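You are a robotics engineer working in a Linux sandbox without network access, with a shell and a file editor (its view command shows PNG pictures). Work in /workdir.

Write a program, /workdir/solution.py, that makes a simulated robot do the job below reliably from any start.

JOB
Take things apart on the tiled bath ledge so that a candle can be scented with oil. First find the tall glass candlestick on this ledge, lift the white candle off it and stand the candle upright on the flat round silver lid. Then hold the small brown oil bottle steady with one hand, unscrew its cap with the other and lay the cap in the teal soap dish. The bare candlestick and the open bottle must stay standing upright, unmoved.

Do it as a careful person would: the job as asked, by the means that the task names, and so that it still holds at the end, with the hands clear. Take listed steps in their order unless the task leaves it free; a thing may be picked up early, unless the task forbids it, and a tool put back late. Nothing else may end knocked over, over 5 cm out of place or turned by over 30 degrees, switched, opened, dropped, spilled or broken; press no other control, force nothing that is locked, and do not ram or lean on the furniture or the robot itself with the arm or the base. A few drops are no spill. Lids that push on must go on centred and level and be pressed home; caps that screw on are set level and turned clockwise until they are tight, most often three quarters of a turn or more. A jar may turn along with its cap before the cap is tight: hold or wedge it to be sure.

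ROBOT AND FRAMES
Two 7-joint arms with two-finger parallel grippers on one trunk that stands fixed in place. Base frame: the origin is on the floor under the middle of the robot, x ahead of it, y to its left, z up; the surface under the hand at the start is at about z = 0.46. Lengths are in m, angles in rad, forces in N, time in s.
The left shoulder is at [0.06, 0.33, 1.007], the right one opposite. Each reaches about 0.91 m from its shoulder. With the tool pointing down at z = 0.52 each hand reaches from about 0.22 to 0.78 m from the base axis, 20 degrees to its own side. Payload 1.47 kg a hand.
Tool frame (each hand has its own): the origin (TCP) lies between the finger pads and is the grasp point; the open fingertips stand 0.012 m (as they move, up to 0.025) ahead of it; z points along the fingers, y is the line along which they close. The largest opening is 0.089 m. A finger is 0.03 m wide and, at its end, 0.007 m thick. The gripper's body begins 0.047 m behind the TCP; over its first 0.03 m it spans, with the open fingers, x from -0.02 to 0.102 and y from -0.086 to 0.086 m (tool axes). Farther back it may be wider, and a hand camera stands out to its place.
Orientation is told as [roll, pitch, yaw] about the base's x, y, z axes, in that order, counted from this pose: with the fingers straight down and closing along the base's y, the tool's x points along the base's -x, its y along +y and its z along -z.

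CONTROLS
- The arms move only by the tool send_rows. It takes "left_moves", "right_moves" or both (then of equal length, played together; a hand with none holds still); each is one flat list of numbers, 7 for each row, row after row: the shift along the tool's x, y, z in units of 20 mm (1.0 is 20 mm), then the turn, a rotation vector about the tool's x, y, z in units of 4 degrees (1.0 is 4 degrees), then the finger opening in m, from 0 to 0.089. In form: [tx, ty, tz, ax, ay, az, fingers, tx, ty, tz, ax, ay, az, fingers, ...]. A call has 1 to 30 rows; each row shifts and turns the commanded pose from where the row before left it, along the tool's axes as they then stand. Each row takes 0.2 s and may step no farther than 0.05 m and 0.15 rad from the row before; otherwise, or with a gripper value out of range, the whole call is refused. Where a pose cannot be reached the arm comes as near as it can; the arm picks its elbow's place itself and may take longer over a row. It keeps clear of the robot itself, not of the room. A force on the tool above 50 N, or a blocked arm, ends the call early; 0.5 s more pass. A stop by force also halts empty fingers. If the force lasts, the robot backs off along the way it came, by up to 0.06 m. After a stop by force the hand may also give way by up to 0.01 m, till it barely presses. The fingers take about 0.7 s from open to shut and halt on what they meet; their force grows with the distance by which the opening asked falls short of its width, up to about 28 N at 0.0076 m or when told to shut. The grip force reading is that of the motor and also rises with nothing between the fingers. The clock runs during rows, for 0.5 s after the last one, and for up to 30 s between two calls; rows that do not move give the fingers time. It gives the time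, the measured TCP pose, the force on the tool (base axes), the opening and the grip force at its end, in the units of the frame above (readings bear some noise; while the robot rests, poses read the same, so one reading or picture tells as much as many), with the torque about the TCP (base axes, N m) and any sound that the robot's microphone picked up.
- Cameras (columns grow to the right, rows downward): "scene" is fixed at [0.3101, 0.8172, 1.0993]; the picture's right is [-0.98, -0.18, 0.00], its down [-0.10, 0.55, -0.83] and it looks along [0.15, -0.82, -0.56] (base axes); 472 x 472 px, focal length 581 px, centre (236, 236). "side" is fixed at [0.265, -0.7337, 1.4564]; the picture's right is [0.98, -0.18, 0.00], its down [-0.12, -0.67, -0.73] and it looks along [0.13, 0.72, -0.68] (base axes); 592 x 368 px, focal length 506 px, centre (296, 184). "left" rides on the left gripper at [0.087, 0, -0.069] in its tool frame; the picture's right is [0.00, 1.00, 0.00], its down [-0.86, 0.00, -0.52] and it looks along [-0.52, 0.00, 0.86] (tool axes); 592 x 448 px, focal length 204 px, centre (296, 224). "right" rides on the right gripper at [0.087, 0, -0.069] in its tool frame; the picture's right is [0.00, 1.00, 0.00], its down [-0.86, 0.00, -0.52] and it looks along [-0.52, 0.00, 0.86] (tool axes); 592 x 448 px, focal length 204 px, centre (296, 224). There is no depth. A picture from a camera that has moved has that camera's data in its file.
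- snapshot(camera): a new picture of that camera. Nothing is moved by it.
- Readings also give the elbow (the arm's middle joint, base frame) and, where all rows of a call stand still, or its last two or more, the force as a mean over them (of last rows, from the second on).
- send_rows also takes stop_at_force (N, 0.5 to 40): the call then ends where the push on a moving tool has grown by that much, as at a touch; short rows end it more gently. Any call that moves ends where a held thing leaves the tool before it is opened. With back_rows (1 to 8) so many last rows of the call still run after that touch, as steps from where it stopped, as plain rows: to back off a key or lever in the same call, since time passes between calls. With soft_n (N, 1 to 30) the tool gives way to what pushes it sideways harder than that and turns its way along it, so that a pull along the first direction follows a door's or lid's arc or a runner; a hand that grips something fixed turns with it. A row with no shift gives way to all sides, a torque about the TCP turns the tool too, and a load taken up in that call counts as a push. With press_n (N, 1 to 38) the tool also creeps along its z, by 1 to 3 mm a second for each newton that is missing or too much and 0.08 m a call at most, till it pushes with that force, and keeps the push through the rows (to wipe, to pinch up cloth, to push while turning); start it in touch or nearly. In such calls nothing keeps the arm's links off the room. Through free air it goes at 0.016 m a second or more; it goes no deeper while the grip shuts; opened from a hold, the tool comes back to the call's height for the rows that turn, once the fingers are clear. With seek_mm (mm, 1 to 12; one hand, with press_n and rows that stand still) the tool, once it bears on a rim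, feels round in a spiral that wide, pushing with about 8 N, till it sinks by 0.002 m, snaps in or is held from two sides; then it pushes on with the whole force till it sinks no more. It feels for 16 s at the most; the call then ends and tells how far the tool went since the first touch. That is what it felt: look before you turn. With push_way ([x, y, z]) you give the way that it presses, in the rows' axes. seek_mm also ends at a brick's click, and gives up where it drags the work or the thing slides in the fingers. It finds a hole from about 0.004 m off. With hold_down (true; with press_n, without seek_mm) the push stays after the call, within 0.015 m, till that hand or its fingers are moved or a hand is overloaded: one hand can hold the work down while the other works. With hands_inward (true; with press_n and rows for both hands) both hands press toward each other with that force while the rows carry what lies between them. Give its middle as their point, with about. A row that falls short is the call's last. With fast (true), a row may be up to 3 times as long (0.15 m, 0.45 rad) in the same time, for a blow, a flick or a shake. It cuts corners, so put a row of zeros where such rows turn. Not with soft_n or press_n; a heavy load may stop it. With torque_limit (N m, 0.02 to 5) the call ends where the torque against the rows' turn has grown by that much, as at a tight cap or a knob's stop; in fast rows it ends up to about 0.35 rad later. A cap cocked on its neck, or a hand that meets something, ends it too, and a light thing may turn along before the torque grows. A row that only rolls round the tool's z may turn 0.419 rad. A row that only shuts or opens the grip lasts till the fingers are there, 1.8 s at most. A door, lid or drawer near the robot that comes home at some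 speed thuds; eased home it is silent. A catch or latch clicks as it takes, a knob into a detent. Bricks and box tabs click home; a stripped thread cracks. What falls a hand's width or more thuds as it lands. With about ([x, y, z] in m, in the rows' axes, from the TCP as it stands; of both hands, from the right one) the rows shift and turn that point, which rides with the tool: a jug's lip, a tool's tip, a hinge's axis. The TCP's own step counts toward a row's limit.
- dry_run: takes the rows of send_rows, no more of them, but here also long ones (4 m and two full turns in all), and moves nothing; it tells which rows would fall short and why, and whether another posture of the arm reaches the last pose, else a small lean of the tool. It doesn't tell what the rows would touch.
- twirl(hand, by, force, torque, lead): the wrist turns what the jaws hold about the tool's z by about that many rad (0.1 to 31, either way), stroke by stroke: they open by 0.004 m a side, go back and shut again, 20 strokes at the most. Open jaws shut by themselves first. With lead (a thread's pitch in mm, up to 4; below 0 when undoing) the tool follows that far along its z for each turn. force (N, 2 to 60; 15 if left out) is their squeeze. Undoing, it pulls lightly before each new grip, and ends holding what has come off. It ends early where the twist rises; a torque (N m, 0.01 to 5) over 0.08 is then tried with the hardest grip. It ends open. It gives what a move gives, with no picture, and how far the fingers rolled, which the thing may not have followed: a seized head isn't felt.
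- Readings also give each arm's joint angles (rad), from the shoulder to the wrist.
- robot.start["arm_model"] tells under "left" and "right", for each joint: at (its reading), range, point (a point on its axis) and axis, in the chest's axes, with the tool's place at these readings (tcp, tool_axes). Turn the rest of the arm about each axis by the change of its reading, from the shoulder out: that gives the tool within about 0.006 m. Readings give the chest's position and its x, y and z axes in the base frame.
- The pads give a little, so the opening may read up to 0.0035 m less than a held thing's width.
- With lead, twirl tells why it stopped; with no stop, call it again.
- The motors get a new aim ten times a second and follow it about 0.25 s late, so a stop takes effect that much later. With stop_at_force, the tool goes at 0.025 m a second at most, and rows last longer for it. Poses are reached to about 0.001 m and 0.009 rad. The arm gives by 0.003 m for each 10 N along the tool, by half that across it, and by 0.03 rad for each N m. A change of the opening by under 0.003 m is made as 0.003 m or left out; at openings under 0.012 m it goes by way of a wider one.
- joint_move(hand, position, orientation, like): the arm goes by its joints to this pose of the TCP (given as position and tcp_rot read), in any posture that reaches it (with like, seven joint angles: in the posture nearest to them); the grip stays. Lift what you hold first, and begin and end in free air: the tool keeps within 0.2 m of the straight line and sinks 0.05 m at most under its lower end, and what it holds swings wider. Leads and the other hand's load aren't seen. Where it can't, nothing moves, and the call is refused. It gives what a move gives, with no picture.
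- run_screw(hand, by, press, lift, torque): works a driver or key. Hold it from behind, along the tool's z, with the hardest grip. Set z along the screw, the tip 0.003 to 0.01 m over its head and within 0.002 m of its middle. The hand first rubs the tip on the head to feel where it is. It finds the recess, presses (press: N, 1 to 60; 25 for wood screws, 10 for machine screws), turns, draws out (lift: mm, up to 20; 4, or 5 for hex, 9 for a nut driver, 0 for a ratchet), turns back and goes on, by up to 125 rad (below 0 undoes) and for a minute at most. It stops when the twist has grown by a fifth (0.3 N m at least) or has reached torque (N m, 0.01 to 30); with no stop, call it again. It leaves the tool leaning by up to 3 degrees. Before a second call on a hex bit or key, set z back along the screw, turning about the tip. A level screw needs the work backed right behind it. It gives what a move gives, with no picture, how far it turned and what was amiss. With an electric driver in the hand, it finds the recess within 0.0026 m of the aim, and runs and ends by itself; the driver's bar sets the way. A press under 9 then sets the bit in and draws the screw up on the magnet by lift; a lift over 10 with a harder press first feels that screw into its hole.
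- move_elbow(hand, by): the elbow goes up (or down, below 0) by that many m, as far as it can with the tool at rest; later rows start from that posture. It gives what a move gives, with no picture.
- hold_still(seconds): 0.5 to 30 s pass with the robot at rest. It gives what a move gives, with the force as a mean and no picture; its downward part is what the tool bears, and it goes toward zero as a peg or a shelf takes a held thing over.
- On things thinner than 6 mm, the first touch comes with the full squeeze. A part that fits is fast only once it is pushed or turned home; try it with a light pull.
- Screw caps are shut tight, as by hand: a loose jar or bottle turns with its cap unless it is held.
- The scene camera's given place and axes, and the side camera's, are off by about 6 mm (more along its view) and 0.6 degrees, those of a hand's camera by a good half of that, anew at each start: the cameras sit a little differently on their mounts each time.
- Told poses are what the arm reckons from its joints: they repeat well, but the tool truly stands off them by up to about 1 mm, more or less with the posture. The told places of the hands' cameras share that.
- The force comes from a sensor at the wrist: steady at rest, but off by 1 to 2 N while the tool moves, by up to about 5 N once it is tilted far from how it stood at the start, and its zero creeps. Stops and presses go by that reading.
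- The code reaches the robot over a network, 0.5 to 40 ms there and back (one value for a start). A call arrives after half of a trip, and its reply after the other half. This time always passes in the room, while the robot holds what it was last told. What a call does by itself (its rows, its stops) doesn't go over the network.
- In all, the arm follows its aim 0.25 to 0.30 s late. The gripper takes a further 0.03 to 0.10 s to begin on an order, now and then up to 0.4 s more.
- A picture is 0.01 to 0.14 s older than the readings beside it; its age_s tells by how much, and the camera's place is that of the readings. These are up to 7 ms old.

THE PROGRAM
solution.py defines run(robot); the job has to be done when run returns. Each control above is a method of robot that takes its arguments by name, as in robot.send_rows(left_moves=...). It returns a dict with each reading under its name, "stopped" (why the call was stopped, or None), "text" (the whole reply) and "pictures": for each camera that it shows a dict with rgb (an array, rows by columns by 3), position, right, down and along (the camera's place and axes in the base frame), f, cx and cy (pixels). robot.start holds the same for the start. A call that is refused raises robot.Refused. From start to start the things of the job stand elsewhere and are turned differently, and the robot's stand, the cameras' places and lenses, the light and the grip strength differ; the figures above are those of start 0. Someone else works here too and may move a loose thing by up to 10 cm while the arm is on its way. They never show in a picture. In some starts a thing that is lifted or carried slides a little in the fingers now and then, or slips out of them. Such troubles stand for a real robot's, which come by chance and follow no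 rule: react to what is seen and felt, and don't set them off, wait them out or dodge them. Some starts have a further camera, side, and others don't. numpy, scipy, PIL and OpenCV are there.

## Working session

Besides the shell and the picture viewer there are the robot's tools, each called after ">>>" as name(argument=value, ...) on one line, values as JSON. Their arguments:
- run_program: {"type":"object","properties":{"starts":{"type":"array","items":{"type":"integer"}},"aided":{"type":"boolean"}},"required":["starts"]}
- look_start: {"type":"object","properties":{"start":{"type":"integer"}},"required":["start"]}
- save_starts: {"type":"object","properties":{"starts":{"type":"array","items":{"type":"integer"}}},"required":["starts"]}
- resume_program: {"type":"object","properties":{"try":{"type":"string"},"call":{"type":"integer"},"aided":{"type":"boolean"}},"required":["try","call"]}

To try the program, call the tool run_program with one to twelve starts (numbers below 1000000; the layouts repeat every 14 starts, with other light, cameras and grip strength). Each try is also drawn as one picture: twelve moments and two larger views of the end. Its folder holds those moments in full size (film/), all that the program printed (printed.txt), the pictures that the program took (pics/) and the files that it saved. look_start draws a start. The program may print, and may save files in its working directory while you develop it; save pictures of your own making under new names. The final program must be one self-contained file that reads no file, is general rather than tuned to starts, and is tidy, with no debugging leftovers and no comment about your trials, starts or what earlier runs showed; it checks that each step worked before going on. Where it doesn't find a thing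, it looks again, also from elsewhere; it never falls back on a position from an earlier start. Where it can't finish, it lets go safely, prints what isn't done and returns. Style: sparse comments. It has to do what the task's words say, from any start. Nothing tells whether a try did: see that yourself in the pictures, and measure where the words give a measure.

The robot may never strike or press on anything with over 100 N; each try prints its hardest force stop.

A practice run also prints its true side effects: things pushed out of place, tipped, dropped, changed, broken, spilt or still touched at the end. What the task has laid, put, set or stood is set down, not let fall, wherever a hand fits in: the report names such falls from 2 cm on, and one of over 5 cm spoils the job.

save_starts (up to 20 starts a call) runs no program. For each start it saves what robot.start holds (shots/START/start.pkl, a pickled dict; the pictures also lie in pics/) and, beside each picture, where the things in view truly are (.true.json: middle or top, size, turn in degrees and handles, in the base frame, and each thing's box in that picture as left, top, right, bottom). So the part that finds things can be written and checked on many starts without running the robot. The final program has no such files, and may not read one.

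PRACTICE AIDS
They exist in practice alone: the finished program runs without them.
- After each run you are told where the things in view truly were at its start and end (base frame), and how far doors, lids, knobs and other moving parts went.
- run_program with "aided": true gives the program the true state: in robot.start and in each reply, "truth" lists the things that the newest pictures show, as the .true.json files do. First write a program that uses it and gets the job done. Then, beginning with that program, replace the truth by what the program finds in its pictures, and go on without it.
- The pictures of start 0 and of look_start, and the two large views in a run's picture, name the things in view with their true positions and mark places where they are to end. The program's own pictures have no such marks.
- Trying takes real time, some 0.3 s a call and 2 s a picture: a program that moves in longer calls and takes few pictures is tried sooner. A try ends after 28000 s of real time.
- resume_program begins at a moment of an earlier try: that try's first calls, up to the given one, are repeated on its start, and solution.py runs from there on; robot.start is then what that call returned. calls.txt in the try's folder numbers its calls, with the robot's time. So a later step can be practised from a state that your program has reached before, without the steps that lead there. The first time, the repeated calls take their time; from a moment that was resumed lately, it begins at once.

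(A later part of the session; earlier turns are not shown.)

View /workdir/runs/024_start51813/film.png

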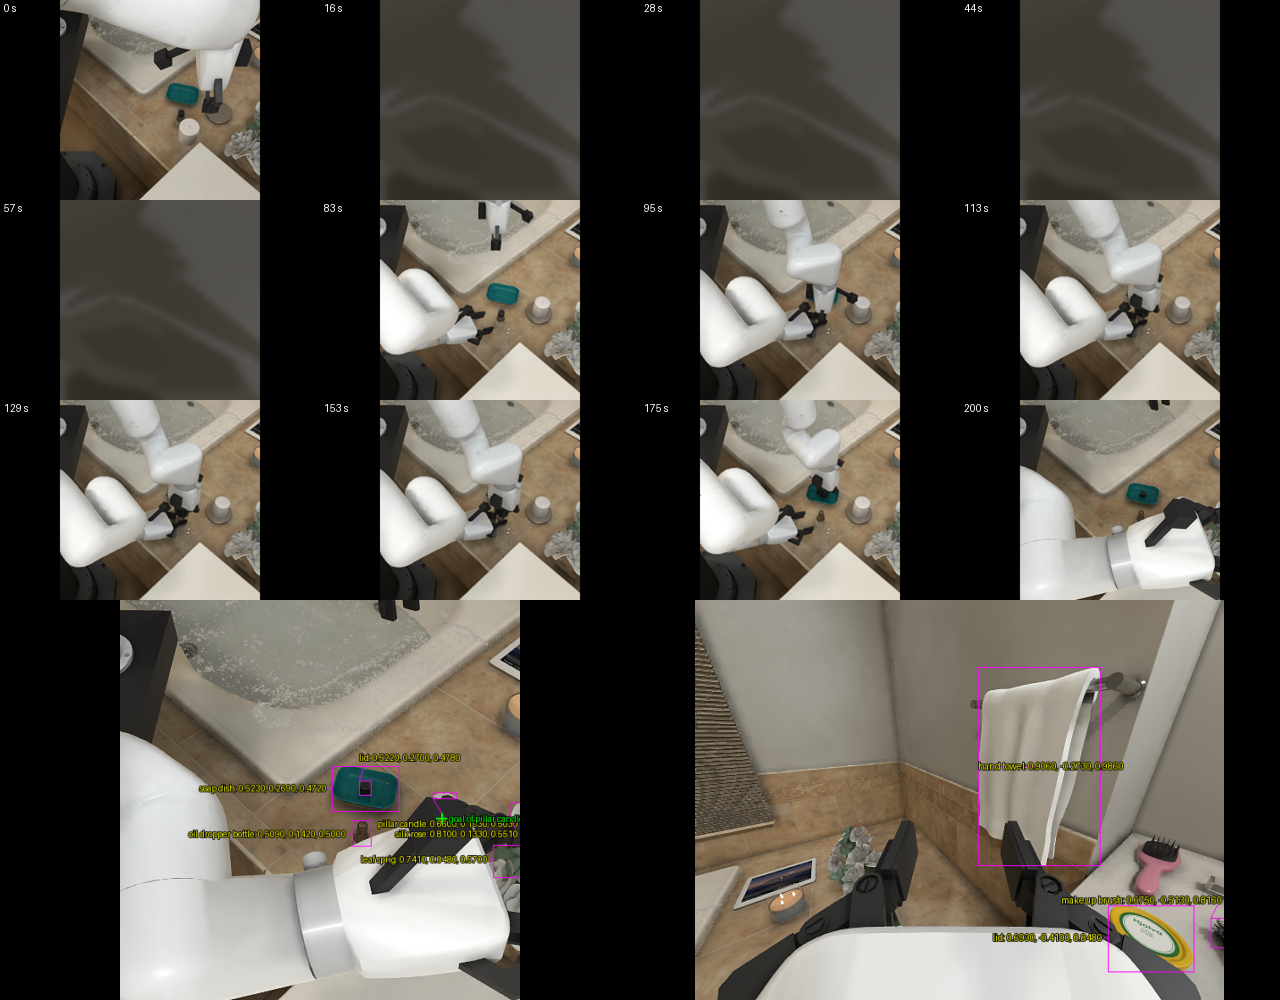

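View /workdir/runs/023_start51805/film.png

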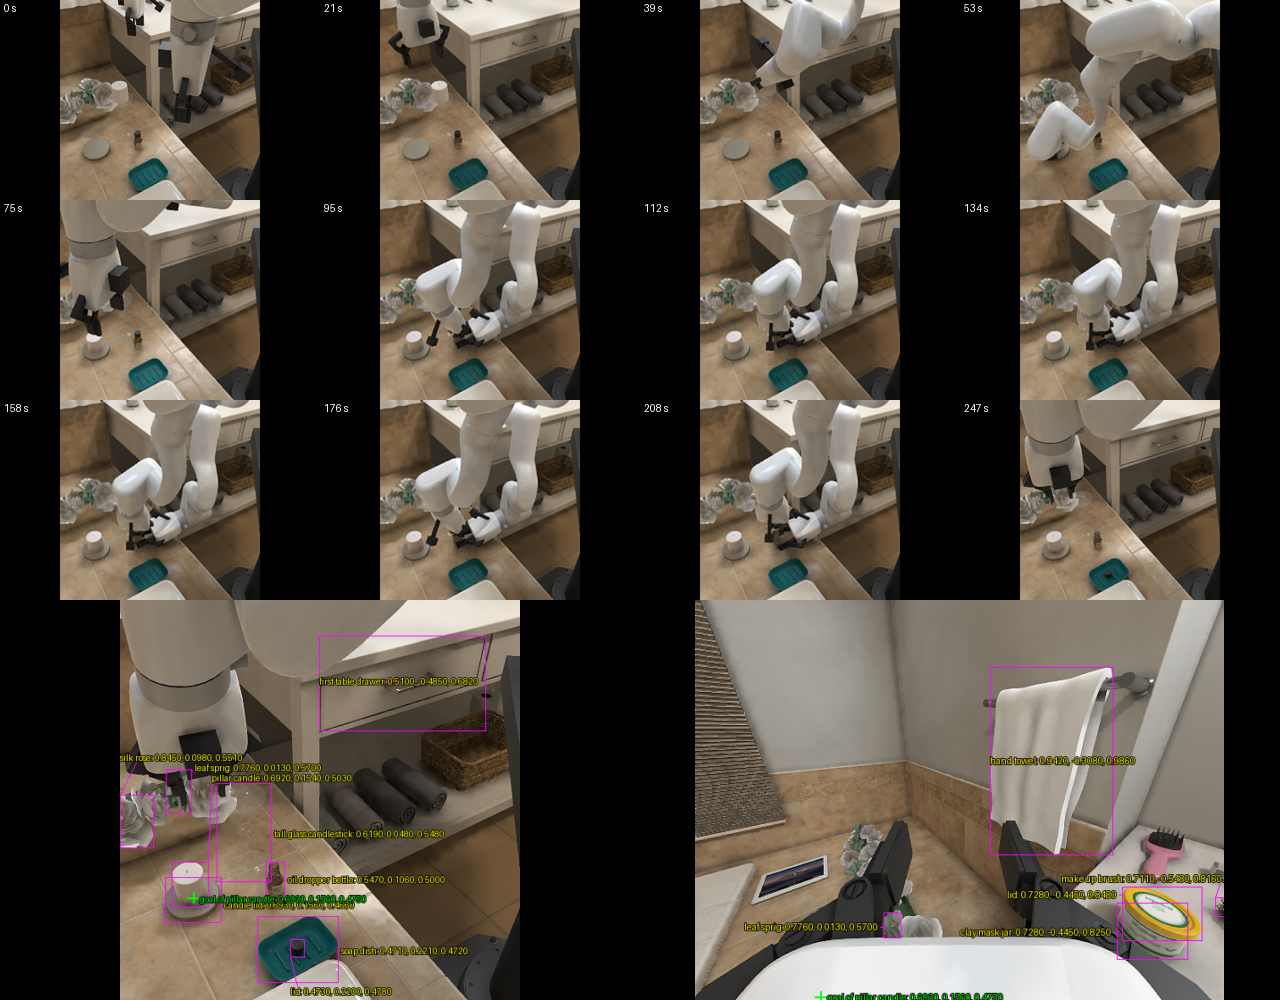

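```bash
cd /workdir && md5sum solution.py runs/023_*/solution.py runs/024_*/solution.py | awk '{print $1}' | sort | uniq -c; grep -il "not done" runs/023_*/printed.txt runs/024_*/printed.txt; python -m py_compile solution.py && echo compiled; grep -nE "open\(|truth|pickle|imwrite|imread" solution.py
```

```text
     15 c7613c7e46eff3cd56153d32c3ef3fad
compiled
```

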